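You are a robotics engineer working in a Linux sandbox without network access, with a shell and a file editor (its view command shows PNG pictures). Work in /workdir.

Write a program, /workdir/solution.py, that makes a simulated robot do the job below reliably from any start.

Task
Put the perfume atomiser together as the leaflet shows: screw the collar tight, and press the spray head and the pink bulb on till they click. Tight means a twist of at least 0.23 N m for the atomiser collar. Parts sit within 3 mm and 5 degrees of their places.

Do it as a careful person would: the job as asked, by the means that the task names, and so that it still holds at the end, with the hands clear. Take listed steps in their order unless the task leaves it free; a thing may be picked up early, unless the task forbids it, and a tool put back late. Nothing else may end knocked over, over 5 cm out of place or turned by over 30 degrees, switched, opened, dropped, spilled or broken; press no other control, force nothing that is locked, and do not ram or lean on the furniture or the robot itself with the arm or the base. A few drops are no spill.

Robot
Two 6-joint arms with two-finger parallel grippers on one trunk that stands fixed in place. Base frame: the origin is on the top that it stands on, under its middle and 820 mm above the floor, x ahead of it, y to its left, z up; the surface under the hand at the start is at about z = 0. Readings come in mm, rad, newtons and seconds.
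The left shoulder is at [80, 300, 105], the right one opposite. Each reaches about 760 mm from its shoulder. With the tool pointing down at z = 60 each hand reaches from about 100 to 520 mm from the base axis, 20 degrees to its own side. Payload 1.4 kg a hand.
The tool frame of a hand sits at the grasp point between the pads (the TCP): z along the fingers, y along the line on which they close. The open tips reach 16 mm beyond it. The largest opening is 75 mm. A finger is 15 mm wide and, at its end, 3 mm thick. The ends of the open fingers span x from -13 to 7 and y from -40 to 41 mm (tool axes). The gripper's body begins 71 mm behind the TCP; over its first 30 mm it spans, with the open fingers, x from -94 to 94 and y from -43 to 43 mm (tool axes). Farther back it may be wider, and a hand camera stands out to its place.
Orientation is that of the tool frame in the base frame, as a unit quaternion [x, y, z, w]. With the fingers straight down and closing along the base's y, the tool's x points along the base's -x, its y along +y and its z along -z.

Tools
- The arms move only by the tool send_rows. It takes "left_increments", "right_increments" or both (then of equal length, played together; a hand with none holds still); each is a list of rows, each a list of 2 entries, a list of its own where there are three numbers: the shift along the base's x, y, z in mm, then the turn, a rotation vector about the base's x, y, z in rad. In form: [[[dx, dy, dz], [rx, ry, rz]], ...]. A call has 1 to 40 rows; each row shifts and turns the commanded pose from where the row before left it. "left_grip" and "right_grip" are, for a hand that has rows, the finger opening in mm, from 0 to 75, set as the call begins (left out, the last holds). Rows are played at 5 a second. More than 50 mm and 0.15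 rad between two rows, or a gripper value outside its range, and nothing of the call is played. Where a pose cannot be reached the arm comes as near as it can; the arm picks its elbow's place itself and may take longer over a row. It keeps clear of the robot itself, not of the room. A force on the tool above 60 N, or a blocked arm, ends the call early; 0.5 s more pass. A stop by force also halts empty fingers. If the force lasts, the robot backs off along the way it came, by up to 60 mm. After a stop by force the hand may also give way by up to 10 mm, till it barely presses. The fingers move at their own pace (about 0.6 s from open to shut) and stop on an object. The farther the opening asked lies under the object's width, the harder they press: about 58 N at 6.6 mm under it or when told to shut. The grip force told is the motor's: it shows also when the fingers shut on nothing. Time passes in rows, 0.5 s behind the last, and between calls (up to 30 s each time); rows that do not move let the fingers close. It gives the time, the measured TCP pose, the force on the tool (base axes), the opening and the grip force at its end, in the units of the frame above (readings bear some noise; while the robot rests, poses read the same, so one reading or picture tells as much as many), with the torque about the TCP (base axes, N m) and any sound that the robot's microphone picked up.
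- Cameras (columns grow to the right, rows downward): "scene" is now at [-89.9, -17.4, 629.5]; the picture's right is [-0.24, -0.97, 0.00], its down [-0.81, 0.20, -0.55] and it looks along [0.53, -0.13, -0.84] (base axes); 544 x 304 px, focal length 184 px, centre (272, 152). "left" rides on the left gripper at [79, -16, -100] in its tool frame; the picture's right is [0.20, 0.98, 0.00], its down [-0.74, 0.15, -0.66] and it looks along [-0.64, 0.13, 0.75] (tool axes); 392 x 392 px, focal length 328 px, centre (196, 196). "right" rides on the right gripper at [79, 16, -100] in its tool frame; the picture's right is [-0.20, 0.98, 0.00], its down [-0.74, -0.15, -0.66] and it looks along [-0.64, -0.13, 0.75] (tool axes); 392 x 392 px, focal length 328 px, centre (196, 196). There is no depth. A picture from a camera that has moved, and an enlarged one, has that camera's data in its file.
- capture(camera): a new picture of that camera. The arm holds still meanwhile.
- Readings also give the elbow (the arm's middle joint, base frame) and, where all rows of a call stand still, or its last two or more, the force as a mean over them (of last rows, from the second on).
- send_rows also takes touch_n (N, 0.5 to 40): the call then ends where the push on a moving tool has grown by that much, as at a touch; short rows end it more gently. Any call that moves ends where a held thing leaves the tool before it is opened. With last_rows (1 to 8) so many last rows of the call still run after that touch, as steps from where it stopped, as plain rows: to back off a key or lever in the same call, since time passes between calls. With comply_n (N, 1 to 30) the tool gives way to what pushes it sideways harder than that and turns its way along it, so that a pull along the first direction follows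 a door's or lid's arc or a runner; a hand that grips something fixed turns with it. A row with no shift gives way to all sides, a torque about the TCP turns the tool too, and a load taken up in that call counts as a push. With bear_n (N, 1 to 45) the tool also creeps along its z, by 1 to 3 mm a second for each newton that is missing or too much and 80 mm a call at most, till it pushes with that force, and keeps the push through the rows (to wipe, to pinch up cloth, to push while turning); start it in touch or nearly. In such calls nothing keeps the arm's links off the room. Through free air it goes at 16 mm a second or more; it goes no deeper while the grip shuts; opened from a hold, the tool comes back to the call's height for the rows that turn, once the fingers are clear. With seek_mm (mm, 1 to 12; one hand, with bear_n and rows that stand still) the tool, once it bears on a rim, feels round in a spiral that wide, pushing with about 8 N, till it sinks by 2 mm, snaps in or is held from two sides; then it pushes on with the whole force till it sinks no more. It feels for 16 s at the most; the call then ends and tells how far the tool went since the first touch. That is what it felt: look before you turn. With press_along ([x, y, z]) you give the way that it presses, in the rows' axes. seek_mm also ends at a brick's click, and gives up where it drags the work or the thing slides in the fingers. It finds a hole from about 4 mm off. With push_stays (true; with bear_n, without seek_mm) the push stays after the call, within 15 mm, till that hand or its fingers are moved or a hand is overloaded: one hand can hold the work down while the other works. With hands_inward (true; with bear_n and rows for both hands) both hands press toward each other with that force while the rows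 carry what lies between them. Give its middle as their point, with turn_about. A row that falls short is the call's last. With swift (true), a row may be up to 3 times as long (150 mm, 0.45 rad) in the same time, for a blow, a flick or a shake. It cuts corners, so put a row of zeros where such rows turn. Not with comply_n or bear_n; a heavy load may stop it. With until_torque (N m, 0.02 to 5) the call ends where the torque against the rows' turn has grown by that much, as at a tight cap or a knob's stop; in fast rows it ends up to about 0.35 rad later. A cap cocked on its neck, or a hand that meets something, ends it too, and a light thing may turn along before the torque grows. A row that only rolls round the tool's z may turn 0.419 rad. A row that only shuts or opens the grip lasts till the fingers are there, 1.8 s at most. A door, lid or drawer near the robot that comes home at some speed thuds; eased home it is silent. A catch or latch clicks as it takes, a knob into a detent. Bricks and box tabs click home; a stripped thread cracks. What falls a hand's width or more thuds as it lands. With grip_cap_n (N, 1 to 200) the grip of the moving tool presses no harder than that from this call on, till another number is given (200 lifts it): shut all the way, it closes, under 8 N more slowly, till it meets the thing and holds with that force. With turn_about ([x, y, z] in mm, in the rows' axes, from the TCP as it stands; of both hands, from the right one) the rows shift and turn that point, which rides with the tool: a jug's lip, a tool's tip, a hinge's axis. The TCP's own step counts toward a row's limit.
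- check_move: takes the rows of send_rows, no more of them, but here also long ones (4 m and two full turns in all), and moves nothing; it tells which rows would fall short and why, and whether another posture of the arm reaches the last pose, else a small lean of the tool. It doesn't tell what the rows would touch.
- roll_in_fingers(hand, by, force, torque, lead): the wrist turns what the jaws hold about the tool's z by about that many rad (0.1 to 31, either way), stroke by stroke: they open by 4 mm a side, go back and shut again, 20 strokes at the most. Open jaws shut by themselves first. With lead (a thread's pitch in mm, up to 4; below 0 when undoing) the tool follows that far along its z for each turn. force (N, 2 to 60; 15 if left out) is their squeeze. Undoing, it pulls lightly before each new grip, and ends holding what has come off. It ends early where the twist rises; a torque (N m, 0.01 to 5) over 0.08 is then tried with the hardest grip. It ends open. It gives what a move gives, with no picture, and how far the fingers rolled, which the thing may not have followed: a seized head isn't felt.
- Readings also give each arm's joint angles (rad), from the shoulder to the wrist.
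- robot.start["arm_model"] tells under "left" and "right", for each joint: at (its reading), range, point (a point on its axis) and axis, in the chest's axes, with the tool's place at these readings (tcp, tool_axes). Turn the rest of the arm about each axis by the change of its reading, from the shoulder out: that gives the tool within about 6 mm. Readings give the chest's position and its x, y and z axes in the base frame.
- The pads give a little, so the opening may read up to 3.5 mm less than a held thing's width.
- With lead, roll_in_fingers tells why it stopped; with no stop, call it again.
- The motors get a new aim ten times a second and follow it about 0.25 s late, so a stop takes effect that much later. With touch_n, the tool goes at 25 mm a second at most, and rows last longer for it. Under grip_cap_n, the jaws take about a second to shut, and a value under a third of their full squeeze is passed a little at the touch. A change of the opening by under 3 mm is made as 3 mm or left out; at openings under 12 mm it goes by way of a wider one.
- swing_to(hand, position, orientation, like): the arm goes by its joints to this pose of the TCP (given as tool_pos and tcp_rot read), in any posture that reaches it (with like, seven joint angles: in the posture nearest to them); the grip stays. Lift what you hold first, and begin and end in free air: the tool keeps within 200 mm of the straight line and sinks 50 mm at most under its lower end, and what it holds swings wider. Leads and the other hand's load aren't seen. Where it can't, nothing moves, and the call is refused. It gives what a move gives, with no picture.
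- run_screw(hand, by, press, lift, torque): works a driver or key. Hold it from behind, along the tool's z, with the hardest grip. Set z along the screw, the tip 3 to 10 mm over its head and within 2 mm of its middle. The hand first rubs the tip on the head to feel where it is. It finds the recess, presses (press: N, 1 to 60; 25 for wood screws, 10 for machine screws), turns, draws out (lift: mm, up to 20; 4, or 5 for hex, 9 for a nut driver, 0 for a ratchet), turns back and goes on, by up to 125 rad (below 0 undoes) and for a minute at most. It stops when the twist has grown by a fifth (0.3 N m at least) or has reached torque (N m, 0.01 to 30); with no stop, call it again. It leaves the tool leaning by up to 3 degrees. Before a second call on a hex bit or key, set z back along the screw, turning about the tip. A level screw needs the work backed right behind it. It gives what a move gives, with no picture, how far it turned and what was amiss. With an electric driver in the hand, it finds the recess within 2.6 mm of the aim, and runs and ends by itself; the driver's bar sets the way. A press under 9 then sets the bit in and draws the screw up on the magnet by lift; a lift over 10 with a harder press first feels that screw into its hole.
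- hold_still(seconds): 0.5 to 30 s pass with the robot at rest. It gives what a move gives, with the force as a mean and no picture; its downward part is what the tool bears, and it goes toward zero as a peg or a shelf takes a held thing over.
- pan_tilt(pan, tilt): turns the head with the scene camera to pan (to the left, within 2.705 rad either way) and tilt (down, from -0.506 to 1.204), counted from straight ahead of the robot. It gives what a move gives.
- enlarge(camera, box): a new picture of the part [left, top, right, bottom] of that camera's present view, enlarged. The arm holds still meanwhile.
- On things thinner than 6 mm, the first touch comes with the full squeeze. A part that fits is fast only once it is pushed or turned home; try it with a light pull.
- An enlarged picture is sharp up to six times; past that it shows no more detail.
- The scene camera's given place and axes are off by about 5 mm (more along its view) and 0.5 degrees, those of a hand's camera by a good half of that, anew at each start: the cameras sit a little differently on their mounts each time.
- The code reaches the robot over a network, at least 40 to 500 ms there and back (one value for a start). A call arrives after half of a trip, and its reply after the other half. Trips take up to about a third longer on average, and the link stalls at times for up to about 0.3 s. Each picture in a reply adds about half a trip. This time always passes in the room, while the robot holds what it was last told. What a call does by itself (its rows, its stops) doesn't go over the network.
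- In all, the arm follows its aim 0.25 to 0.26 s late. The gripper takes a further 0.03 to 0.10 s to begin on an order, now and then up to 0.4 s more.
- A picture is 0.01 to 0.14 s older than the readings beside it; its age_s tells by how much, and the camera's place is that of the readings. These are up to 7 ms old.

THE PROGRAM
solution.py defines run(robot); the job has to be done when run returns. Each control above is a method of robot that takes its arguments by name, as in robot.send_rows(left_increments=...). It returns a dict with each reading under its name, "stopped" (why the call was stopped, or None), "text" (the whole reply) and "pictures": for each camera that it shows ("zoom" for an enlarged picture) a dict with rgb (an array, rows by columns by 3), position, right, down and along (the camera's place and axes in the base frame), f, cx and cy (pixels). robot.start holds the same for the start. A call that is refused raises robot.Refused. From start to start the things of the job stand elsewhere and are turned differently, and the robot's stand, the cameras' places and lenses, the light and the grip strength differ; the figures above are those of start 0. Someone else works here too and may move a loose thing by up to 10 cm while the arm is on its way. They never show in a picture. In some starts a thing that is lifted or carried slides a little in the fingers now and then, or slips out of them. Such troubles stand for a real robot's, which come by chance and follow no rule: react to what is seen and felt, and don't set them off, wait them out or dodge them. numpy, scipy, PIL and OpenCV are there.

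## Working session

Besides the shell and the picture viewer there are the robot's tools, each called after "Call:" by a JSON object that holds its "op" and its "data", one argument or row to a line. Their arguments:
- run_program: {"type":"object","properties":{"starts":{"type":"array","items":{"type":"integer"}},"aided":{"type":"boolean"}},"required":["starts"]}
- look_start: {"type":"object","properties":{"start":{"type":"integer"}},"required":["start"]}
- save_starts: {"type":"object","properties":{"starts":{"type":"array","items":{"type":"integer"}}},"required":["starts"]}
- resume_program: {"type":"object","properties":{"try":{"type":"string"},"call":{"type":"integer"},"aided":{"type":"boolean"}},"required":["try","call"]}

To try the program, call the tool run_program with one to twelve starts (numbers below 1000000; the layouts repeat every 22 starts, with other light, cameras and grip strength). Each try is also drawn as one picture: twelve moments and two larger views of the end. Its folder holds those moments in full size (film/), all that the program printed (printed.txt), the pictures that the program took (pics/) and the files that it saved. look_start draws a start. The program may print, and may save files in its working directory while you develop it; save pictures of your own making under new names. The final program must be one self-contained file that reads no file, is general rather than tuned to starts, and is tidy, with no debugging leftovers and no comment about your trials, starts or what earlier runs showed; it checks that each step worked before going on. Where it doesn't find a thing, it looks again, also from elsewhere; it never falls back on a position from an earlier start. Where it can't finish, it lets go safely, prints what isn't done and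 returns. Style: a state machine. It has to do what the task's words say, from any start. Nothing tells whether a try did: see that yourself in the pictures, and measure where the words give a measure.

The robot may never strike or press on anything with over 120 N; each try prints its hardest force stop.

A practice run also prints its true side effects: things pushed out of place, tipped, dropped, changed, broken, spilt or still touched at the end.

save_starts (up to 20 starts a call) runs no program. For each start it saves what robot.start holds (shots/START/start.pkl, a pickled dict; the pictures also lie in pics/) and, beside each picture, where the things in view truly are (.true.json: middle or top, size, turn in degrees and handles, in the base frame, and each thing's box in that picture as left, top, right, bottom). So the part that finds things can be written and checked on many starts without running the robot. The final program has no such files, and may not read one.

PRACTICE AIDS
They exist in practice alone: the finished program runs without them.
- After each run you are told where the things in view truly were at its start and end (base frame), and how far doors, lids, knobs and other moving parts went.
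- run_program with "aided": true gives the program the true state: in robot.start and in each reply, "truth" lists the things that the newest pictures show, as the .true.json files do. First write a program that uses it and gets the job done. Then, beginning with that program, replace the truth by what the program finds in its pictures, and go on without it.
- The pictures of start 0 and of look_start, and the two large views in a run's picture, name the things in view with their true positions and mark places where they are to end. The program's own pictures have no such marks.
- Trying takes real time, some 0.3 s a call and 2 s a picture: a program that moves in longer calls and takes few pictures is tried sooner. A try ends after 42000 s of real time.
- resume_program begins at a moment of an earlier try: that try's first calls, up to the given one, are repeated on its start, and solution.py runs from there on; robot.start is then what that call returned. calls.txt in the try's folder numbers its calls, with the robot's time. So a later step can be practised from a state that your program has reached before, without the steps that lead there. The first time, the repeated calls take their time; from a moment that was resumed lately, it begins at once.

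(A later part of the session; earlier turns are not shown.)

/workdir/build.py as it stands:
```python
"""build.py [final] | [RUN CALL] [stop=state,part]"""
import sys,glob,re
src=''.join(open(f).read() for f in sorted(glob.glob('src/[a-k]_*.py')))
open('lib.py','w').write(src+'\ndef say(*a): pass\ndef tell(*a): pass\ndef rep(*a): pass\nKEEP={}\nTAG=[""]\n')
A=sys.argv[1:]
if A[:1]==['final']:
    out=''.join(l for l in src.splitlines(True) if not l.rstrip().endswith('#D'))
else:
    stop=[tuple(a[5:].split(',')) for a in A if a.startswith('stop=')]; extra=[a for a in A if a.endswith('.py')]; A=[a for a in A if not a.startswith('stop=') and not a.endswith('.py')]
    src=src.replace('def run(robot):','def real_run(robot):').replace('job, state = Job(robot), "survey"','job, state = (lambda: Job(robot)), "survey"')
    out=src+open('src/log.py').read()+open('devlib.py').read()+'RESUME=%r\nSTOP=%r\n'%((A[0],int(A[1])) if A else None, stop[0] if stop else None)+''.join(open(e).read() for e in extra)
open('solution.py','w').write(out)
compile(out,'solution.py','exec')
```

```bash
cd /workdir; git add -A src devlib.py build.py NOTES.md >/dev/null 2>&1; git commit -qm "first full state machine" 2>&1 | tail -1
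W=190 ./sy 033_start3 | grep -v -e candidate -e mark | head -70
```

```text
bash: line 143: git: command not found
[0] STATE survey ['tube'] call 0 t 0 real 0 cpu 1
[20] cal1 [ 300.28 -238.2 7.27] -95.84 0.982 0.36 [ -0.01 2.69 -4.25 13.12 -59.99 -53.66] [ 0.59 1.41 -2.42]
[32] cal2 [ 300.68 -238.23 6.94] -95.89 0.984 0.45 [ 0. 4.39 -3.83 11.61 -59.63 -52.1 ] [ 1.06 1.63 -1.57]
[36] inspect collar [ 223.89 -263.93 6.6 ] [-0.96 0.1 -0.34] [-0. -0. 1.] 0.83
[40] inspect flacon [279.18 -26.17 3.77] [-0.76 0.78 0.26] [0.02 0.16 0.99] 0.63
[40] STATE make_room ['tube'] call 40 t 117 real 128 cpu 22
[40] carry [279.18 -26.17 3.77] to [279.18 -82.17 6.94] turn 0 ease 12.00
[43] see flacon [279.06 -25.42 4.22] [-0.12 0.75 0.45] yaw 27.0 0.78
[49] gripped tcp [280.7 -14.62 82.99] off [-0.2 0.74 -0.03] F [ 1.2 -0.1 3.1] T [-0.01 0.08 0.03] open 17.60
[56] see flacon [277.39 -83.56 7.23] [-0.23 0.2 0.29] yaw 28.0 0.76
[56] flacon [284, -89] y-152 t0 z[7, 84];
[56] STATE take ['tube'] call 56 t 144 real 160 cpu 23
[56] grasp tube ease 12 z [ 0.26 0.14 -0.96] x [-0.85 -0.44 -0.3 ]
[59] see tube [ 334.21 -158.11 68.19] [ 0.32 -0.31 -0.22] yaw -95.9 0.96
[64] gripped tcp [ 333.4 -158.73 88.64] off [ 0.49 0.09 -0.56] F [0.2 1. 3.2] T [-0.03 0.04 0. ] open 6.80
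[66] held tube [ 5.24 0.38 20.3 ] [0.16 0.24 0.47] axis [-29.4 0.28] [0.12 0.3 ] 0.85
[66] STATE enter ['tube'] call 66 t 162 real 180 cpu 23
[68] held tube [ 5.12 0.34 19.96] [-0.12 -0.04 -0.34] axis [-28.93 0.28] [ 0.48 -0. ] 0.91
[69] see flacon [278.01 -83.79 6.93] [ 0.62 -0.23 -0.3 ] yaw 29.2 0.77
[74] see flacon [277.6 -83.67 6.71] [-0.41 0.11 -0.22] yaw 29.0 0.75
[75] dipped tcp [278.46 -83.79 158.61] off [-0.1 0.26 1.69] F [0.8 0. 2.1] T [-0.02 0.11 0.03] open 6.80
[75] depth 3.74
[77] ENTRY tube 0 0 depth 16.29
[77] tube [281, -91] y-80 t4 z[66, 150];
[77] STATE seat ['tube'] call 77 t 174 real 198 cpu 23
[78] down tcp [276.4 -85.33 107.92] off [-1.04 -0.53 1.15] F [3.6 2.6 1.3] T [0.02 0.1 0.04] open 6.80
[80] STATE check ['tube'] call 80 t 182 real 208 cpu 23
[83] see flacon [275.71 -84.76 6.54] [-1.89 -1.08 -0.18] yaw 25.4 0.59
[83] seat tube 2.97 0.88
[83] tube [283, -89] y-80 t0 z[26, 109]; flacon [283, -90] y-152 t0 z[7, 84];
[83] STATE take ['tube'] call 83 t 184 real 211 cpu 23
[83] grasp tube ease 7.58 z [ 0.21 0.21 -0.95] x [-0.68 -0.67 -0.3 ]
[86] see tube [275.78 -84.91 86.63] [-0.15 0.09 -0.34] yaw 115.3 0.82
[90] gripped tcp [275.2 -86.23 106.03] off [ 0.4 -0.18 -1.6 ] F [ 0.4 -0.3 2.4] T [-0.05 0.08 0.02] open 6.80
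[92] held tube [ 4.35 0.47 19.67] [-0.06 -0.05 0.73] axis [-29.39 0.03] [-0.12 0.52] 0.89
[92] STATE enter ['tube'] call 92 t 198 real 226 cpu 24
[94] held tube [ 3.8 0.41 20.07] [-0.55 -0.05 0.4 ] axis [-29.72 -0.13] [-0.34 -0.16] 0.86
[95] see flacon [277.42 -83.09 7.19] [1.71 1.67 0.65] yaw 28.3 0.83
[104] see flacon [277.35 -83.21 7.06] [-0.07 -0.12 -0.13] yaw 28.4 0.85
[105] dipped tcp [276.93 -84.81 157.16] off [-0.12 -0.19 0.29] F [ 0.1 -0.8 0.3] T [-0.06 0.01 0.01] open 6.80
[105] depth 5.26
[106] ENTRY tube 0 0 depth 5.26
[106] tube [285, -88] y-81 t1 z[78, 161];
[106] STATE seat ['tube'] call 106 t 214 real 252 cpu 24
[107] down tcp [275.8 -86.23 107.78] off [-0.38 -0.74 0.96] F [2.1 2.6 2. ] T [-0.06 -0.01 0.02] open 6.80
[109] STATE check ['tube'] call 109 t 222 real 261 cpu 24
[112] see flacon [277.81 -83.39 7.02] [ 0.46 -0.18 -0.03] yaw 28.6 0.56
[112] seat tube 0.31 0.90
[112] tube [284, -89] y-79 t0 z[26, 109]; flacon [284, -89] y-152 t0 z[7, 84];
[112] STATE make_room ['ring'] call 112 t 224 real 264 cpu 24
[112] carry [277.81 -83.39 7.02] to [263.81 -83.39 6.94] turn 0 ease 12.00
[115] see flacon [277.36 -83.28 7.27] [-0.46 0.11 0.24] yaw 28.5 0.84
[120] gripped tcp [278.45 -83.11 87.57] off [0.59 0.84 0.49] F [ 0.2 -0.1 3.4] T [ 0.07 0.12 -0.01] open 17.60
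[127] see flacon [263. -83.37 7.52] [0.09 0.01 0.58] yaw 28.8 0.79
[127] flacon [270, -88] y-152 t0 z[7, 84];
[127] STATE take ['ring'] call 127 t 245 real 292 cpu 25
[127] grasp ring ease 5.82 z [ 0. 0. -1.] x [-0.99 0.16 0. ]
[130] see ring [ 280.75 -151.63 16.86] [0.85 0.41 0.08] yaw -95.9 0.98
[136] gripped tcp [ 281.17 -151.1 28.21] off [ 0.42 0.53 -2.61] F [-0.2 0.2 2. ] T [ 0. -0.06 0.06] open 17.20
[138] held ring [ 0.52 0.25 11.07] [ 0.17 0.78 -0.29] axis [-2.03 -0.64] [-1.99 -0.07] 0.90
[138] STATE enter ['ring'] call 138 t 264 real 313 cpu 26
[140] held ring [ 0.42 0.47 11.82] [-0.09 0.22 0.75] axis [-2.24 -0.75] [-0.21 -0.11] 0.96
[141] see flacon [263.25 -83.17 7.78] [0.26 0.2 0.26] yaw 28.3 0.80
[146] see flacon [263.24 -83.15 7.67] [-0.01 0.01 -0.11] yaw 28.2 0.80
[147] dipped tcp [264.08 -84.12 117.29] off [ 0.09 -0.97 0.21] F [-0.4 -1.4 1.2] T [0.03 0.05 0.03] open 17.20
[147] depth 5.29
[148] ENTRY ring 0 0 depth 5.29
[148] ring [270, -89] y-40 t1 z[105, 109]; tube [270, -88] y-79 t0 z[26, 109];
[148] STATE seat ['ring'] call 148 t 277 real 335 cpu 26
[149] down tcp [263.45 -83.26 103.38] off [-0.31 0.11 -1.49] F [2.2 3.1 1.3] T [-0.02 0.05 0. ] open 17.20
```

```bash
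cd /workdir && W=170 ./sy 033_start2 | grep -e STATE -e ENTRY -e STROKE -e TROUBLE -e carry -e LABEL -e left -e EVENT -e TWIST -e cal | grep -v 'STATE screw' | head -60
```

```text
[0] STATE survey ['tube'] call 0 t 0 real 0 cpu 0
[20] cal1 [ 333.76 -214.4 -0.41] -80.98 1.047 0.31 [ 0.01 -6.44 1.68 -10.04 31.15 56.34] [ 2.7 -1.9 -3.03]
[32] cal2 [ 333.16 -215.19 -0.68] -81.10 1.039 0.50 [ 0. 4.25 3.38 -15.16 31.85 59.53] [ 3.46 -0.13 -1.75]
[40] STATE make_room ['tube'] call 40 t 111 real 120 cpu 22
[40] carry [347.9 -35.22 -1.99] to [305.9 -77.22 -0.68] turn 0 ease 12.00
[55] STATE take ['tube'] call 55 t 139 real 156 cpu 22
[65] STATE enter ['tube'] call 65 t 159 real 179 cpu 23
[80] ENTRY tube 0 0 depth 5.54
[80] STATE seat ['tube'] call 80 t 179 real 209 cpu 23
[83] STATE check ['tube'] call 83 t 187 real 218 cpu 23
[86] STATE make_room ['ring'] call 86 t 189 real 221 cpu 23
[86] STATE take ['ring'] call 86 t 189 real 221 cpu 24
[97] STATE enter ['ring'] call 97 t 213 real 245 cpu 24
[108] ENTRY ring 0 0 depth 4.90
[108] STATE seat ['ring'] call 108 t 235 real 276 cpu 25
[111] STATE check ['ring'] call 111 t 240 real 283 cpu 25
[114] STATE make_room ['collar'] call 114 t 246 real 288 cpu 25
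[114] STATE take ['collar'] call 114 t 246 real 289 cpu 25
[117] TROUBLE take ['collar'] Missing('the collar is not where it was expected') 
[119] STATE search ['collar'] call 119 t 254 real 296 cpu 25
[135] STATE make_room ['collar'] call 135 t 304 real 343 cpu 28
[135] STATE take ['collar'] call 135 t 304 real 343 cpu 28
[145] STATE enter ['collar'] call 145 t 320 real 360 cpu 29
[157] ENTRY collar 0 0 depth 10.44
[157] STATE seat ['collar'] call 157 t 341 real 394 cpu 29
[165] STROKE 0 height 73.39 turned 0.02 push 10.00
[176] STROKE 1 height 72.74 turned 0.03 push 10.00
[188] STROKE 2 height 72.21 turned 0.08 push 10.00
[198] STROKE 3 height 71.71 turned 0.03 push 10.00
[209] STROKE 4 height 71.13 turned 0.05 push 10.00
[221] STROKE 5 height 70.88 turned 0.06 push 10.00
[231] STROKE 6 height 70.75 turned 0.30 push 10.00
[241] TROUBLE screw ['collar'] Missing('the flacon is not where it was expected') 
[243] STATE search ['collar'] call 243 t 532 real 770 cpu 33
[270] TROUBLE screw ['collar'] Missing('the flacon is not where it was expected') 
[272] STATE search ['collar'] call 272 t 626 real 910 cpu 50
[300] STROKE 7 height 70.47 turned 0.39 push 14.00
[310] TROUBLE screw ['collar'] Missing('the flacon is not where it was expected') 
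[312] STATE search ['collar'] call 312 t 753 real 1136 cpu 67
[363] TROUBLE screw ['collar'] Missing('the flacon is not where it was expected') 
[365] STATE search ['collar'] call 365 t 934 real 1408 cpu 100
[416] TROUBLE screw ['collar'] Missing('the flacon is not where it was expected') 
Traceback (most recent call last):
```

```bash
cd /workdir && W=190 ./sy 033_start3 | tail -n +78 | grep -v -e '~~' -e '\^\^' | head -40; echo; W=170 ./sy 033_start2 | awk -F'[][]' '$2>=114 && $2<=243' | grep -v -e STATE -e '^\[.*\] held' | head -90
```

```text
[147] depth 5.29
[148] ENTRY ring 0 0 depth 5.29
[148] ring [270, -89] y-40 t1 z[105, 109]; tube [270, -88] y-79 t0 z[26, 109];
[148] STATE seat ['ring'] call 148 t 277 real 335 cpu 26
[149] down tcp [263.45 -83.26 103.38] off [-0.31 0.11 -1.49] F [2.2 3.1 1.3] T [-0.02 0.05 0. ] open 17.20
[151] STATE check ['ring'] call 151 t 282 real 342 cpu 26
[154] see flacon [263.15 -83.2 7.65] [-0.09 -0.05 -0.02] yaw 28.1 0.50
[154] seat ring -2.38 0.27
[154] TROUBLE check ['ring'] Missing('the ring is not where it was expected') 
[158] GIVE UP te = job.recover(state, trouble)
 File "solution.py", line 1861, in recover
 self.clear_hands()
 File "solution.py", line 1838, in clear_hands
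 left.shift(80 * UP, step=10)
 File "solution.py", line 312, in shift
 self.move(self.aimed_pose[0] + by, None, step, **options)
 File "solution.py", line 309, in move
 self.run(self.line(np.asarray(p, float), R, step), **options)
 File "solution.py", line 304, in run
 raise Trouble("a pose is out of reach")
<run_path>.Trouble: a pose is out of reach

[162] Traceback (most recent call last):
 File "solution.py", line 1877, in real_run
 state = getattr(job, state)()
 File "solution.py", line 1686, in check
 part, height = scene.see_seat(name, [shot], 30.0)
 File "solution.py", line 1323, in see_seat
 raise Missing(name)
<run_path>.Missing: the ring is not where it was expected

During handling of the above exception, another exception occurred:

Traceback (most recent call last):
 File "solution.py", line 1879, in real_run
 state = job.recover(state, trouble)
 File "solution.py", line 1861, in recover
 self.clear_hands()
 File "solution.py", line 1838, in clear_hands
 left.shift(80 * UP, step=10)

[114] see flacon [307.41 -75.77 -0.52] [ 0.18 -0.04 -0. ] yaw 13.9 0.59
[114] seat ring 0.48 0.89
[114] ring [303, -75] y123 t0 z[85, 89]; flacon [303, -75] y149 t0 z[2, 83];
[114] grasp collar ease 12 z [-0. -0. -1.] x [-0.95 -0.31 0. ]
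[117] see collar [ 253.76 -241.16 0.59] [-3.48 -4.81 0.01] yaw -0.0 0.06
[117] TROUBLE take ['collar'] Missing('the collar is not where it was expected') 
[131] board again [ 0.47 -0.15 0. ] 0 0.67
[131] candidate [ 328.01 -233.06 -0.68] [0. 0. 1.] 0.71
[131] candidate [298.26 -84.11 -0.68] [0. 0. 1.] 0.23
[131] candidate [432.88 23.35 -9. ] [0. 0. 1.] 0.21
[135] inspect collar [ 327.82 -233.9 -0.92] [-0.19 -0.84 -0.24] [0. 0. 1.] 0.91
[135] grasp collar ease 12 z [-0. -0. -1.] x [-0.97 -0.24 0. ]
[138] see collar [ 329.54 -233.26 -1.76] [ 1.72 0.64 -0.84] yaw -0.0 0.93
[143] gripped tcp [ 330.13 -233.47 18.95] off [ 0.56 -0.22 0.28] F [ 1.1 -0.3 4.7] T [0.07 0.01 0.04] open 31.40
[148] see flacon [306.91 -76.01 -0.36] [-0.51 -0.24 0.17] yaw 13.6 0.65
[154] see flacon [307.38 -75.6 -1.08] [ 0.48 0.41 -0.72] yaw 13.6 0.75
[155] dipped tcp [307.8 -75.32 107.86] off [0.01 1.1 2. ] F [-0.3 -0.8 1.5] T [0.01 0.04 0.01] open 31.40
[155] depth 2.87
[157] ENTRY collar 0 0 depth 10.44
[157] collar [303, -76] y130 t2 z[83, 104]; tube [303, -76] y-68 t0 z[23, 110];
[158] down tcp [307.62 -76.01 98.96] off [-0.32 0.03 1.52] F [2.6 1.7 1.4] T [-0.01 0.05 0.05] open 31.40
[161] stroke tcp [308.51 -77.93 94.75] off [ 0.3 -2.47 -2.68] F [1.8 0.6 9. ] T [0.23 0.15 0.05] open 31.40
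[165] see flacon [307.13 -77.12 -0.98] [-0.25 -1.51 0.1 ] yaw 12.7 0.52
[165] seat collar 5.39 0.97
[165] STROKE 0 height 73.39 turned 0.02 push 10.00
[165] collar [303, -76] y-71 t0 z[78, 98]; flacon [303, -76] y148 t0 z[2, 83];
[169] gripped tcp [308.97 -77.48 95.65] off [ 1.07 -0.15 -0.08] F [-1.1 -1.4 2.2] T [-0.02 0.17 0.02] open 31.70
[172] stroke tcp [305.11 -76.43 94.71] off [ 0.14 -2.11 -1.03] F [ 3.1 2.2 11.4] T [0.03 0.23 0.09] open 31.70
[176] see flacon [306.31 -76.57 -1.5 ] [-0.81 0.54 -0.52] yaw 11.2 0.68
[176] seat collar 4.74 0.95
[176] STROKE 1 height 72.74 turned 0.03 push 10.00
[176] collar [302, -77] y87 t0 z[77, 96]; flacon [302, -77] y147 t0 z[2, 83];
[181] gripped tcp [307.5 -77.13 93.39] off [ 0.39 -0.3 -1.15] F [ 2. -0.5 2.8] T [0.07 0.03 0.05] open 31.40
[184] stroke tcp [305.7 -77.65 91.89] off [ 0.03 -3.21 -2.65] F [2.6 1.6 8.8] T [0.27 0.1 0.04] open 31.40
[188] see flacon [305.24 -77.98 -2.11] [-1.07 -1.41 -0.61] yaw 6.5 0.71
[188] seat collar 4.21 0.96
[188] STROKE 2 height 72.21 turned 0.08 push 10.00
[188] collar [301, -78] y-116 t0 z[76, 95]; flacon [301, -78] y142 t0 z[2, 83];
[191] gripped tcp [305.58 -78.34 91.2 ] off [-0.47 -0.07 -2.19] F [-0.1 -1.9 0.3] T [0.02 0.07 0.05] open 31.70
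[194] stroke tcp [305.96 -79.51 89.83] off [ 0.06 -1.67 -3.55] F [2.7 0.9 9. ] T [0.24 0.12 0.06] open 31.70
[198] see flacon [304.57 -78.13 -2.66] [-0.67 -0.14 -0.55] yaw 4.7 0.66
[198] seat collar 3.71 0.89
[198] STROKE 3 height 71.71 turned 0.03 push 10.00
[198] collar [301, -79] y42 t0 z[74, 94]; flacon [301, -79] y140 t0 z[2, 83];
[202] gripped tcp [305.07 -78.65 93.5 ] off [-0.33 -0.21 1.19] F [ 0.2 -0.7 1.9] T [-0.08 0.13 0.05] open 31.40
[205] stroke tcp [304.38 -80.49 92.13] off [-0.26 -2.85 -0.17] F [ 2.1 1.1 11.5] T [0.07 0.26 0.06] open 31.40
[209] see flacon [303.29 -78.12 -3.29] [-1.28 0. -0.63] yaw 1.6 0.55
[209] seat collar 3.13 0.95
[209] STROKE 4 height 71.13 turned 0.05 push 10.00
[209] collar [300, -79] y-160 t0 z[73, 93]; flacon [300, -79] y139 t0 z[2, 83];
[214] gripped tcp [304.08 -78.45 89.89] off [-0.08 0.02 -1.19] F [ 0.7 -1.3 2.6] T [0.11 0.1 0.08] open 31.70
[217] stroke tcp [296.03 -76.89 88.83] off [-8.19 1.69 -2.25] F [0.2 3.4 8.7] T [ 0.13 -0.21 0.12] open 31.70
[221] see flacon [292.53 -73.38 -3.8 ] [-10.76 4.74 -0.51] yaw 4.8 0.66
[221] seat collar 2.88 0.95
[221] STROKE 5 height 70.88 turned 0.06 push 10.00
[221] collar [289, -74] y-1 t0 z[73, 92]; flacon [289, -74] y48 t0 z[2, 83];
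[224] gripped tcp [292.81 -73.77 91.12] off [-0.56 0.04 0.82] F [ 0.4 -1.8 0.9] T [0.13 0.02 0.06] open 31.40
[227] stroke tcp [285.63 -73.22 90.5 ] off [-8.75 0.65 0.2 ] F [-0.7 2. 10.2] T [ 0.16 -0.23 0.14] open 31.40
[231] see flacon [281.35 -69.94 -4.05] [-11.18 3.44 -0.25] yaw -12.2 0.70
[231] seat collar 2.75 0.93
[231] STROKE 6 height 70.75 turned 0.30 push 10.00
[231] collar [278, -71] y159 t0 z[73, 92]; flacon [278, -71] y-146 t0 z[2, 83];
[234] gripped tcp [282.72 -70.22 89.67] off [ 0.51 0.08 -0.25] F [ 0.8 -0.2 1.4] T [0.07 0.02 0.06] open 31.40
[237] stroke tcp [261.84 -66.84 89.02] off [-19.87 2.99 -0.9 ] F [-3.7 2.9 13.3] T [ 0.35 -0.12 0.17] open 31.40
[241] see flacon [282.71 -73.76 -4.01] [ 1.36 -3.82 0.04] yaw -31.4 0.09
[241] TROUBLE screw ['collar'] Missing('the flacon is not where it was expected') 
```

```bash
cd /workdir && ls && wc -l src/*.py devlib.py build.py && cat src/k_2job.py
```

```text
build.py
cal.pkl
dev.py
dev1.py
dev2.py
dev3.py
dev4.py
dev5.py
dev6.py
dev7.py
dev8.py
devlib.py
kin.py
lib.py
lib0.py
lib1.py
mont.py
off.py
old
pics
prof.py
runs
shots
show.py
solution.py
src
st6.py
st7.py
st8.py
start0
stiff.py
study.py
study2.py
study3.py
study4.py
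study5.py
sy
t.py
tab.py
two.py
v
  146 src/a_kin.py
  223 src/b_arm.py
   92 src/c_shot.py
  164 src/d_board.py
  221 src/e_shape.py
   51 src/f_kit.py
  102 src/g_room.py
   37 src/h_survey.py
   75 src/i_search.py
  230 src/j_scene.py
  109 src/k_1plan.py
  432 src/k_2job.py
   34 src/log.py
   33 devlib.py
   13 build.py
 1962 total


# --------------------------------------------------------------------- job

TIGHT = 0.45
HARDEST_PRESS = 44.0
TRIES = 4

# For each attempt to enter: how far the height felt by touch counts against the one seen, and a step along the view.
PROBES = ((0, 0), (1, 0), (0.5, 1.5), (0.5, -1.5), (0.5, 0), (0.5, 3), (0.5, -3))

# The state to go on from when a state has run into trouble.
FALLBACK = {"enter": "take", "seat": "check", "push_home": "check", "twist": "face", "steady": "face"}


class Job:
    """The state machine. Each state is a method that returns the name of the next state."""

    def __init__(self, robot):
        self.right, self.left = Arm(robot, "right"), Arm(robot, "left")
        self.room = Room([self.right, self.left])
        self.scene = Scene(self.right, self.room)
        self.parts = list(SEATS)
        self.carrying = False
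        self.clicked, self.tight = False, False
        self.push, self.strokes = 10.0, 0
        self.lost, self.resume = None, None
        self.bearing = None
        self.troubles = Counter()

    @property
    def part(self):
        """The part that is next to be fitted."""
        return self.parts[0]

    # ------------------------------------------------------------- skills

    def grasp(self, thing, grip, R, within=0.7):
        """Closes the right hand on a thing that it hovers over."""
        arm = self.right
        p, R = grasp_pose(thing, grip, R)
        arm.move(p + 6 * UP, R, step=10)
        arm.settle(p, R, within=within)
        arm.grip(0, grip.force)
        arm.hold(thing)
        rep(arm, 'gripped')  #D
        if not -4.5 < arm.opening - grip.width * thing.scale < 1.5:
            raise Trouble("the fingers did not close on the part")

    def release(self, opening, height=26.0):
        self.right.grip(min(75.0, opening))
        self.right.held, self.carrying = None, False
        self.right.rise(height)

    def hover(self, thing, grip, R):
        """Brings the open right hand over a thing."""
        self.right.grip(grip.width + PLAY)
        p = grasp_pose(thing, grip, R)[0]
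        travel(self.right, self.room, *self.right.pose_at(self.right.joints_near(p + 32 * UP, R)))

    def park(self, arm):
        side = np.sign(arm.shoulder[1])
        travel(arm, self.room, arm.shoulder + [170, 130 * side, 70], tool_frame(0.65 * side, 0.25))

    def carry_flacon(self, goal):
        """Moves the flacon, low over the board, by its neck or its collar."""
        arm, scene = self.right, self.scene
        turn = wrap(heading(goal.R[:, 0]) - heading(scene.flacon.R[:, 0]))
        grip = GRIPS["flacon"]
        if "collar" in scene.seats:
            grip = GRIPS["collar"]._replace(height=scene.seats["collar"] + GRIPS["collar"].height)
        yaw = (arm.outward(scene.flacon.p) + arm.outward(goal.p) - turn) / 2

        def ease(R):
            poses = [grasp_pose(scene.flacon, grip, turn_onto(UP, scene.flacon.axis) @ R),
                     grasp_pose(goal, grip, rot_z(turn) @ R)]
            return self.room.ease(arm, poses + [(p + 20 * UP, R) for p, R in poses], grip.width + PLAY, ["flacon"])

        R = max((tool_frame(yaw + aside, tilt) for tilt in (0, 0.15, 0.3) for aside in (0, 0.7, -0.7, 1.4, -1.4)), key=ease)
        say('carry', scene.flacon.p, 'to', goal.p, 'turn', turn, 'ease', ease(R))  #D
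        start = turn_onto(UP, scene.flacon.axis) @ R
        self.hover(scene.flacon, grip, start)
        scene.confirm("flacon")
        self.grasp(scene.flacon, grip, start, within=1.0)
        level = scene.board.middle[2] + 9
        arm.shift(UP * (level - scene.flacon.p[2]), step=4)
        p, R = arm.pose_to_bring(0, goal.p, rot_z(turn) @ R)
        arm.turn(arm.held.p, turn / 2)
        arm.move(p + UP * (level - goal.p[2]), R, step=8)
        arm.move(p - 1.5 * UP, R, step=2)
        scene.note("flacon", scene.flacon.posed(np.r_[arm.load.p[:2], goal.p[2]], goal.R))
        self.release(grip.width + PLAY)
        scene.confirm("flacon")
        tell('flacon')  #D

    def line_up(self, R, felt, weight, step):
        """Hovers with the held part's mouth just over the tip that it has to pass. Returns the tip's height as seen."""
        arm, scene, name = self.right, self.scene, self.part
        bearer = {"tube": None, "bulb": "head"}.get(name, "tube")
        goal = None
        for _ in range(4):
            shot = scene.confirm("flacon", 9.0 if goal is None else 4.0, 1.5, 66.0 if "collar" in scene.seats else 46.0)
            tip = scene.flacon.point(TIPS[name])
            if bearer:
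                tip = scene.see_part(bearer, shot).point(TIPS[name] - SEATS[bearer])
            seen, sight = tip[2], tip - shot.place
            tip = tip + unit(sight * [1, 1, 0]) * step
            if felt is not None:
                tip = tip + sight * weight * np.clip(felt - seen, -3, 3) / sight[2]
            if goal is not None and norm((tip - goal)[:2]) < 0.7:
                break
            p, R = arm.pose_to_bring(MOUTHS[name], tip, R)
            if goal is None:
                arm.move(np.r_[p[:2], arm.aimed_pose[0][2]], R, step=8)
                arm.move(p + 7 * UP, R, step=5)
            arm.settle(p, R, above=4.5)
            goal = tip
        return seen

    def press(self):
        """Presses down harder and harder until the part clicks, or slides in the fingers."""
        arm, force = self.right, 0.0
        deepest = self.scene.flacon.point(SEATS[self.part])[2] - 5
        while not self.heard_click() and force < HARDEST_PRESS and arm.load.p[2] > deepest:
            arm.bear(force, force + 4, rest=2)
            force += 4
            rep(arm, 'press %d' % force)  #D
        arm.bear(force, 0)

    def heard_click(self):
        self.clicked = self.clicked or any("snap" in sound or "click" in sound for sound in self.right.sounds)
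        return self.clicked

    def next_part(self):
        self.parts.pop(0)
        self.clicked = False
        self.right.sounds.clear()
        return "make_room" if self.parts else "finish"

    # ------------------------------------------------------------- states

    def survey(self):
        scene = self.scene
        shots = scene.survey()
        for name in STANDS:
            scene.note(name, scene.on_stand(name))
        scene.find("collar", shots)
        scene.find("flacon", shots)
        return "make_room"

    def search(self):
        self.scene.find(self.lost)
        self.lost = None
        return "make_room" if self.resume == "take" and not self.carrying else self.resume

    def make_room(self):
        """Sees to it that the flacon stands where the rest of the work can be done."""
        flacon = self.scene.flacon
        goal = best_work_pose(self.scene, self.left)
        if self.part != "head" or best_grasp(self.right, self.room, "head", self.scene.things["head"], [flacon])[0] > 2:
            goal = goal.posed(goal.p, rot_z(heading(flacon.R[:, 0])))
        if norm(goal.p - flacon.p) > 1 or norm(goal.R[:, 0] - flacon.R[:, 0]) > 0.1:
            self.carry_flacon(goal)
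        return "take"

    def take(self):
        arm, scene, name = self.right, self.scene, self.part
        if not self.carrying:
            ease, R, _ = best_grasp(arm, self.room, name, scene.things[name], [scene.flacon])
            say('grasp', name, 'ease', ease, 'z', R[:, 2], 'x', R[:, 0])  #D
            if ease < -2:
                raise Trouble("the %s cannot be reached" % name)
            self.hover(scene.things[name], GRIPS[name], R)
            scene.confirm(name)
            thing = scene.things[name]
            self.grasp(Thing(SHAPES[name], thing.scale, thing.p, thing.R), GRIPS[name], R)
            self.carrying = True
            scene.forget(name)
            arm.shift(UP * lift_for(name), step=5)
        scene.see_held(name)
        return "enter"

    def enter(self):
        """Sets the held part's mouth over its tip, and feels whether it goes on."""
        arm, scene, name = self.right, self.scene, self.part
        felt, hanging = None, max(0.0, MOUTHS[name])
        for weight, step in PROBES:
            flacon = scene.flacon
            outward = arm.outward(flacon.p)
            frames = [tool_frame(outward + turn) for turn in (0, 0.5, -0.5, 1, -1, 1.5, -1.5)]
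            if name == "collar":
                frames = [tool_frame(outward + STROKE / 2)]
            if name == "head":
                frames = [flacon.R @ rot_z(NOZZLE_OVER_LABEL) @ arm.held.R.T]
            poses = [arm.pose_to_bring(MOUTHS[name], flacon.point(TIPS[name] + hanging + 11), R) for R in frames]
            p, R = max(poses, key=lambda pose: self.room.ease(arm, [pose], arm.opening, ["flacon"]))
            if felt is None:
                travel(arm, self.room, p, R)
            else:
                arm.move(p, R, step=5)
            scene.see_held(name)
            seen = self.line_up(R, felt, weight, step)
            arm.dip(10.5)
            rep(arm, 'dipped'); say('   depth', seen - arm.load.point(MOUTHS[name])[2])  #D
            if 1.2 < seen - arm.load.point(MOUTHS[name])[2] < 4.2:
                arm.bear(0, 6, rest=2)
            felt = arm.load.point(MOUTHS[name])[2]
            TAG[0] = 'dip'; arm.shoot_at(scene.flacon.bounds(66), 1.6); say('ENTRY', name, weight, step, 'depth', seen - felt); tell(name, 'tube')  #D
            if seen - felt >= 4.2:
                return "seat"
            arm.dip(-10.5)
        raise Trouble("the %s does not go on" % name)

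    def seat(self):
        """Takes the part down to its place and lets go of it; the collar is kept for the first stroke."""
        arm, scene, name = self.right, self.scene, self.part
        self.carrying = False
        if name in ("head", "bulb"):
            self.press()
        else:
            above = {"tube": 2.0, "ring": 6.0, "collar": 7.0}[name]
            arm.move(*arm.pose_to_bring(0, scene.flacon.point(SEATS[name] + above), arm.aimed_pose[1]), step=3)
            rep(arm, 'down')  #D
        scene.note_seat(name, max(SEATS[name], (arm.load.p - scene.flacon.p)[2] / scene.board.scale))
        if name == "collar":
            return "screw"
        self.release(GRIPS[name].width + PLAY)
        return "check"

    def check(self):
        """Looks whether the part sits where it should."""
        scene, name = self.scene, self.part
        scene.note_seat(name, scene.seats.get(name, SEATS[name]))
        self.hover(scene.on_flacon(name), GRIPS[name], tool_frame(self.right.outward(scene.flacon.p), 0.3))
        shot = scene.confirm("flacon", lowest=46.0)
        part, height = scene.see_seat(name, [shot], 30.0)
        tell(name, 'flacon')  #D
        scene.note_seat(name, height)
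        if name == "collar" and height < SEATS[name] + 13:
            return "screw"
        if name in ("head", "bulb") and height < SEATS[name] + 11 and not self.clicked:
            return "push_home"
        if height > SEATS[name] + 2.5:
            scene.note_seat(name, None)
            scene.note(name, part)
            self.count_trouble("seat", "the %s does not sit in its place" % name)
            return "take"
        scene.note_seat(name, SEATS[name])
        return self.next_part()

    def push_home(self):
        """Presses on the part's top with the fingertips, which cannot slide."""
        arm, scene, name = self.right, self.scene, self.part
        self.count_trouble("push_home", "the %s does not click" % name)
        grip = Grip(HEAD_DECK + 6, 8.0, 12.0, 200, ()) if name == "head" else GRIPS[name]
        part = scene.on_flacon(name)
        R = arm.pose_at(arm.joints_near(part.point(grip.height + 22), tool_frame(arm.outward(part.p))))[1]
        self.grasp(part, grip, R)
        self.press()
        self.release(grip.width + PLAY)
        return "check"

    def screw(self):
        """One stroke on the collar. Bearing down keeps the flacon still until the collar meets its seat."""
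        arm, scene = self.right, self.scene
        if not arm.held:
            self.grasp(scene.on_flacon("collar"), GRIPS["collar"],
                       tool_frame(arm.outward(scene.flacon.p) + STROKE / 2), within=1.0)
        scene.see_held("collar")
        before = scene.flacon
        arm.bear(0, self.push, rest=0)
        arm.turn(arm.held.p, -STROKE, push=self.push)
        rep(arm, 'stroke')  #D
        arm.bear(self.push, 0)
        arm.grip(50)
        arm.held = None
        arm.turn(np.zeros(3), STROKE, step=0.14)
        shot = scene.confirm("flacon")
        height = scene.see_seat("collar", [shot], 22.0)[1]
        scene.note_seat("collar", height)
        turned = angle_between(before.R[:, 0], scene.flacon.R[:, 0])
        say('STROKE', self.strokes, 'height', height, 'turned', turned, 'push', self.push); tell('collar', 'flacon')  #D
        self.strokes += 1
        if turned > 0.12 and (height < SEATS["collar"] + 1.2 or self.push >= 22):
            return "face"
        if turned > 0.12:
            self.push += 4
        if self.strokes % 15 == 0:
            self.count_trouble("screw", "the collar does not run down")
        return "screw"

    def face(self):
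        """Finds the label, and turns the flacon to suit the left hand and the spray head."""
        scene = self.scene
        for _ in range(3):
            TAG[0] = 'label'  #D
            shots = [scene.look_at(scene.flacon.bounds(), turn, least_tilt=0.15) for turn in (1.5, 0.0, -1.5)]
            scores = np.full(8, np.nan)
            for shot in shots:
                found, share = match(scene.flacon, [shot], 6, spin=SPINS["flacon"])
                if share < SEEN:
                    raise Missing("flacon")
                scores = np.fmax(scores, label_scores(scene.note("flacon", found), [shot]))
                KEEP.setdefault('label', {})[shot.call] = (found.p, found.R, found.scale)  #D
            ranks = np.argsort(-np.nan_to_num(scores))
            say('LABEL', scores, 'yaw %.0f' % np.degrees(wrap(heading(found.R[:, 0]) + ranks[0] * np.pi / 4 + np.pi / 2))); tell('flacon')  #D
            if scores[ranks[0]] > max(0.8, 2 * scores[ranks[1]]):
                scene.note("flacon", found.posed(found.p, found.R @ rot_z(ranks[0] * np.pi / 4)))
                goal = best_work_pose(scene, self.left)
                if norm(goal.p - scene.flacon.p) > 1 or norm(goal.R[:, 0] - scene.flacon.R[:, 0]) > 0.1:
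                    self.carry_flacon(goal)
                return "make_room" if self.tight else "steady"
            self.carry_flacon(found.posed(found.p, rot_z(-3 * np.pi / 4) @ found.R))
        raise Trouble("the flacon's label was not found")

    def steady(self):
        """The left hand takes hold of the flacon."""
        left, scene = self.left, self.scene
        self.park(self.right)
        scene.calibrate_helper(left)
        ease, self.bearing = best_twist(self.right, left, self.room, scene.flacon)
        above, (p, R) = twist_poses(scene.flacon, self.bearing)[0]
        travel(left, self.room, *above)
        TAG[0] = 'left hover'  #D
        flacon, shots = scene.flacon, [left.shoot()]
        found, share = refine(flacon, flacon.leeway(4.0), shots, best_shift(flacon, shots, 10, 0.5, axes=shots[0].axes.T[:2]))
        say('left hover', ease, found.p - flacon.p, share)  #D
        if share < 0.3:
            raise Missing("flacon")
        p = p + found.p - flacon.p
        left.move(p + 26 * UP, R, step=10)
        left.settle(p + 24 * UP, R, within=1.2)
        left.move(p, R, step=4)
        left.grip(0, 35)
        rep(left, 'left grip'); left.shoot(); tell('flacon')  #D
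        if not 54 < left.opening / flacon.scale < 66:
            raise Trouble("the left hand did not get hold of the flacon")
        return "twist"

    def twist(self):
        """Tightens the collar against the left hand until both wrists feel the twist."""
        arm, left, scene = self.right, self.left, self.scene
        arm.grip(52)
        travel(arm, self.room, *twist_poses(scene.flacon, self.bearing)[1][0])
        scene.confirm("flacon", lowest=46.0)
        p, R = twist_poses(scene.flacon, self.bearing)[1][1]
        for _ in range(16):
            arm.move(p, R, step=8)
            arm.settle(p, R, within=1.0)
            arm.grip(0)
            arm.hold(scene.on_flacon("collar"))
            for _ in range(8):
                arm.turn(arm.held.p, -LAST_TWIST / 8, step=0.04)
                left.read(arm.reply)
                say('TWIST', arm.torque[2], left.torque[2], arm.opening, arm.force)  #D
                self.tight = min(arm.torque[2], -left.torque[2]) > 0.3 and arm.torque[2] - left.torque[2] > 2 * TIGHT
                if self.tight:
                    break
            arm.turn(arm.held.p, 0.04)
            arm.grip(52)
            arm.held = None
            if self.tight:
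                TAG[0] = 'x'; arm.shoot(); tell('flacon', 'collar')  #D
                self.clear_hands()
                scene.note_seat("collar", SEATS["collar"])
                return self.next_part()
        raise Trouble("the collar does not get tight")

    def finish(self):
        self.park(self.right)
        print("The atomiser is put together.")
        return "done"

    # ----------------------------------------------------------- troubles

    def clear_hands(self):
        """Lets go of all but a carried part, and takes the hands away from the flacon."""
        arm, left = self.right, self.left
        arm.follow([arm.aim])
        if not self.carrying:
            arm.grip(min(75.0, arm.opening + 20))
            arm.held = None
        if left.pose[0][2] < 120:
            if norm(arm.pose[0] - left.pose[0]) < 80:
                arm.shift(-38 * arm.pose[1][:, 2], step=10)
            self.park(arm)
            left.grip(75)
            left.shift(80 * UP, step=10)
        if norm((left.pose[0] - self.scene.board.middle)[:2]) < 400 if self.scene.board else False:
            self.park(left)

    def count_trouble(self, state, reason):
        self.troubles[state, len(self.parts)] += 1
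        if self.troubles[state, len(self.parts)] > TRIES:
            raise GiveUp(reason)

    def recover(self, state, trouble):
        """Brings the hands into a known state after trouble. Returns the state to go on with."""
        arm, scene = self.right, self.scene
        say('TROUBLE', state, self.parts[:1], repr(trouble), traceback.format_exc()[-700:] if not isinstance(trouble, Missing) else '')  #D
        self.count_trouble(state, str(trouble))
        if state != "search":
            self.resume = FALLBACK.get(state, state)
        if self.carrying and arm.grip(0, GRIPS[self.part].force) < GRIPS[self.part].width * scene.board.scale - 5:
            self.carrying, self.lost, self.resume = False, self.part, "take"
        elif isinstance(trouble, Missing):
            self.lost = trouble.name
            if self.lost != "flacon":
                scene.note_seat(self.lost, None)
                self.resume = "take"
        self.clear_hands()
        return "search" if self.lost else self.resume

    def give_up(self, reason):
        print("Not finished: %s. Still to be fitted: %s." % (reason, ", ".join(self.parts) or "nothing"))
        self.clear_hands()
        self.park(self.right)


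def run(robot):
    job, state = Job(robot), "survey"
    job, state = dev_start(job, state)  #D
    while state != "done":
        try:
            dev_state(job, state)  #D
            try:
                state = getattr(job, state)()
            except (Trouble, robot.Refused) as trouble:
                state = job.recover(state, trouble)
        except (GiveUp, Trouble, robot.Refused) as reason:
            say('GIVE UP', traceback.format_exc()[-700:])  #D
            return job.give_up(reason)
```

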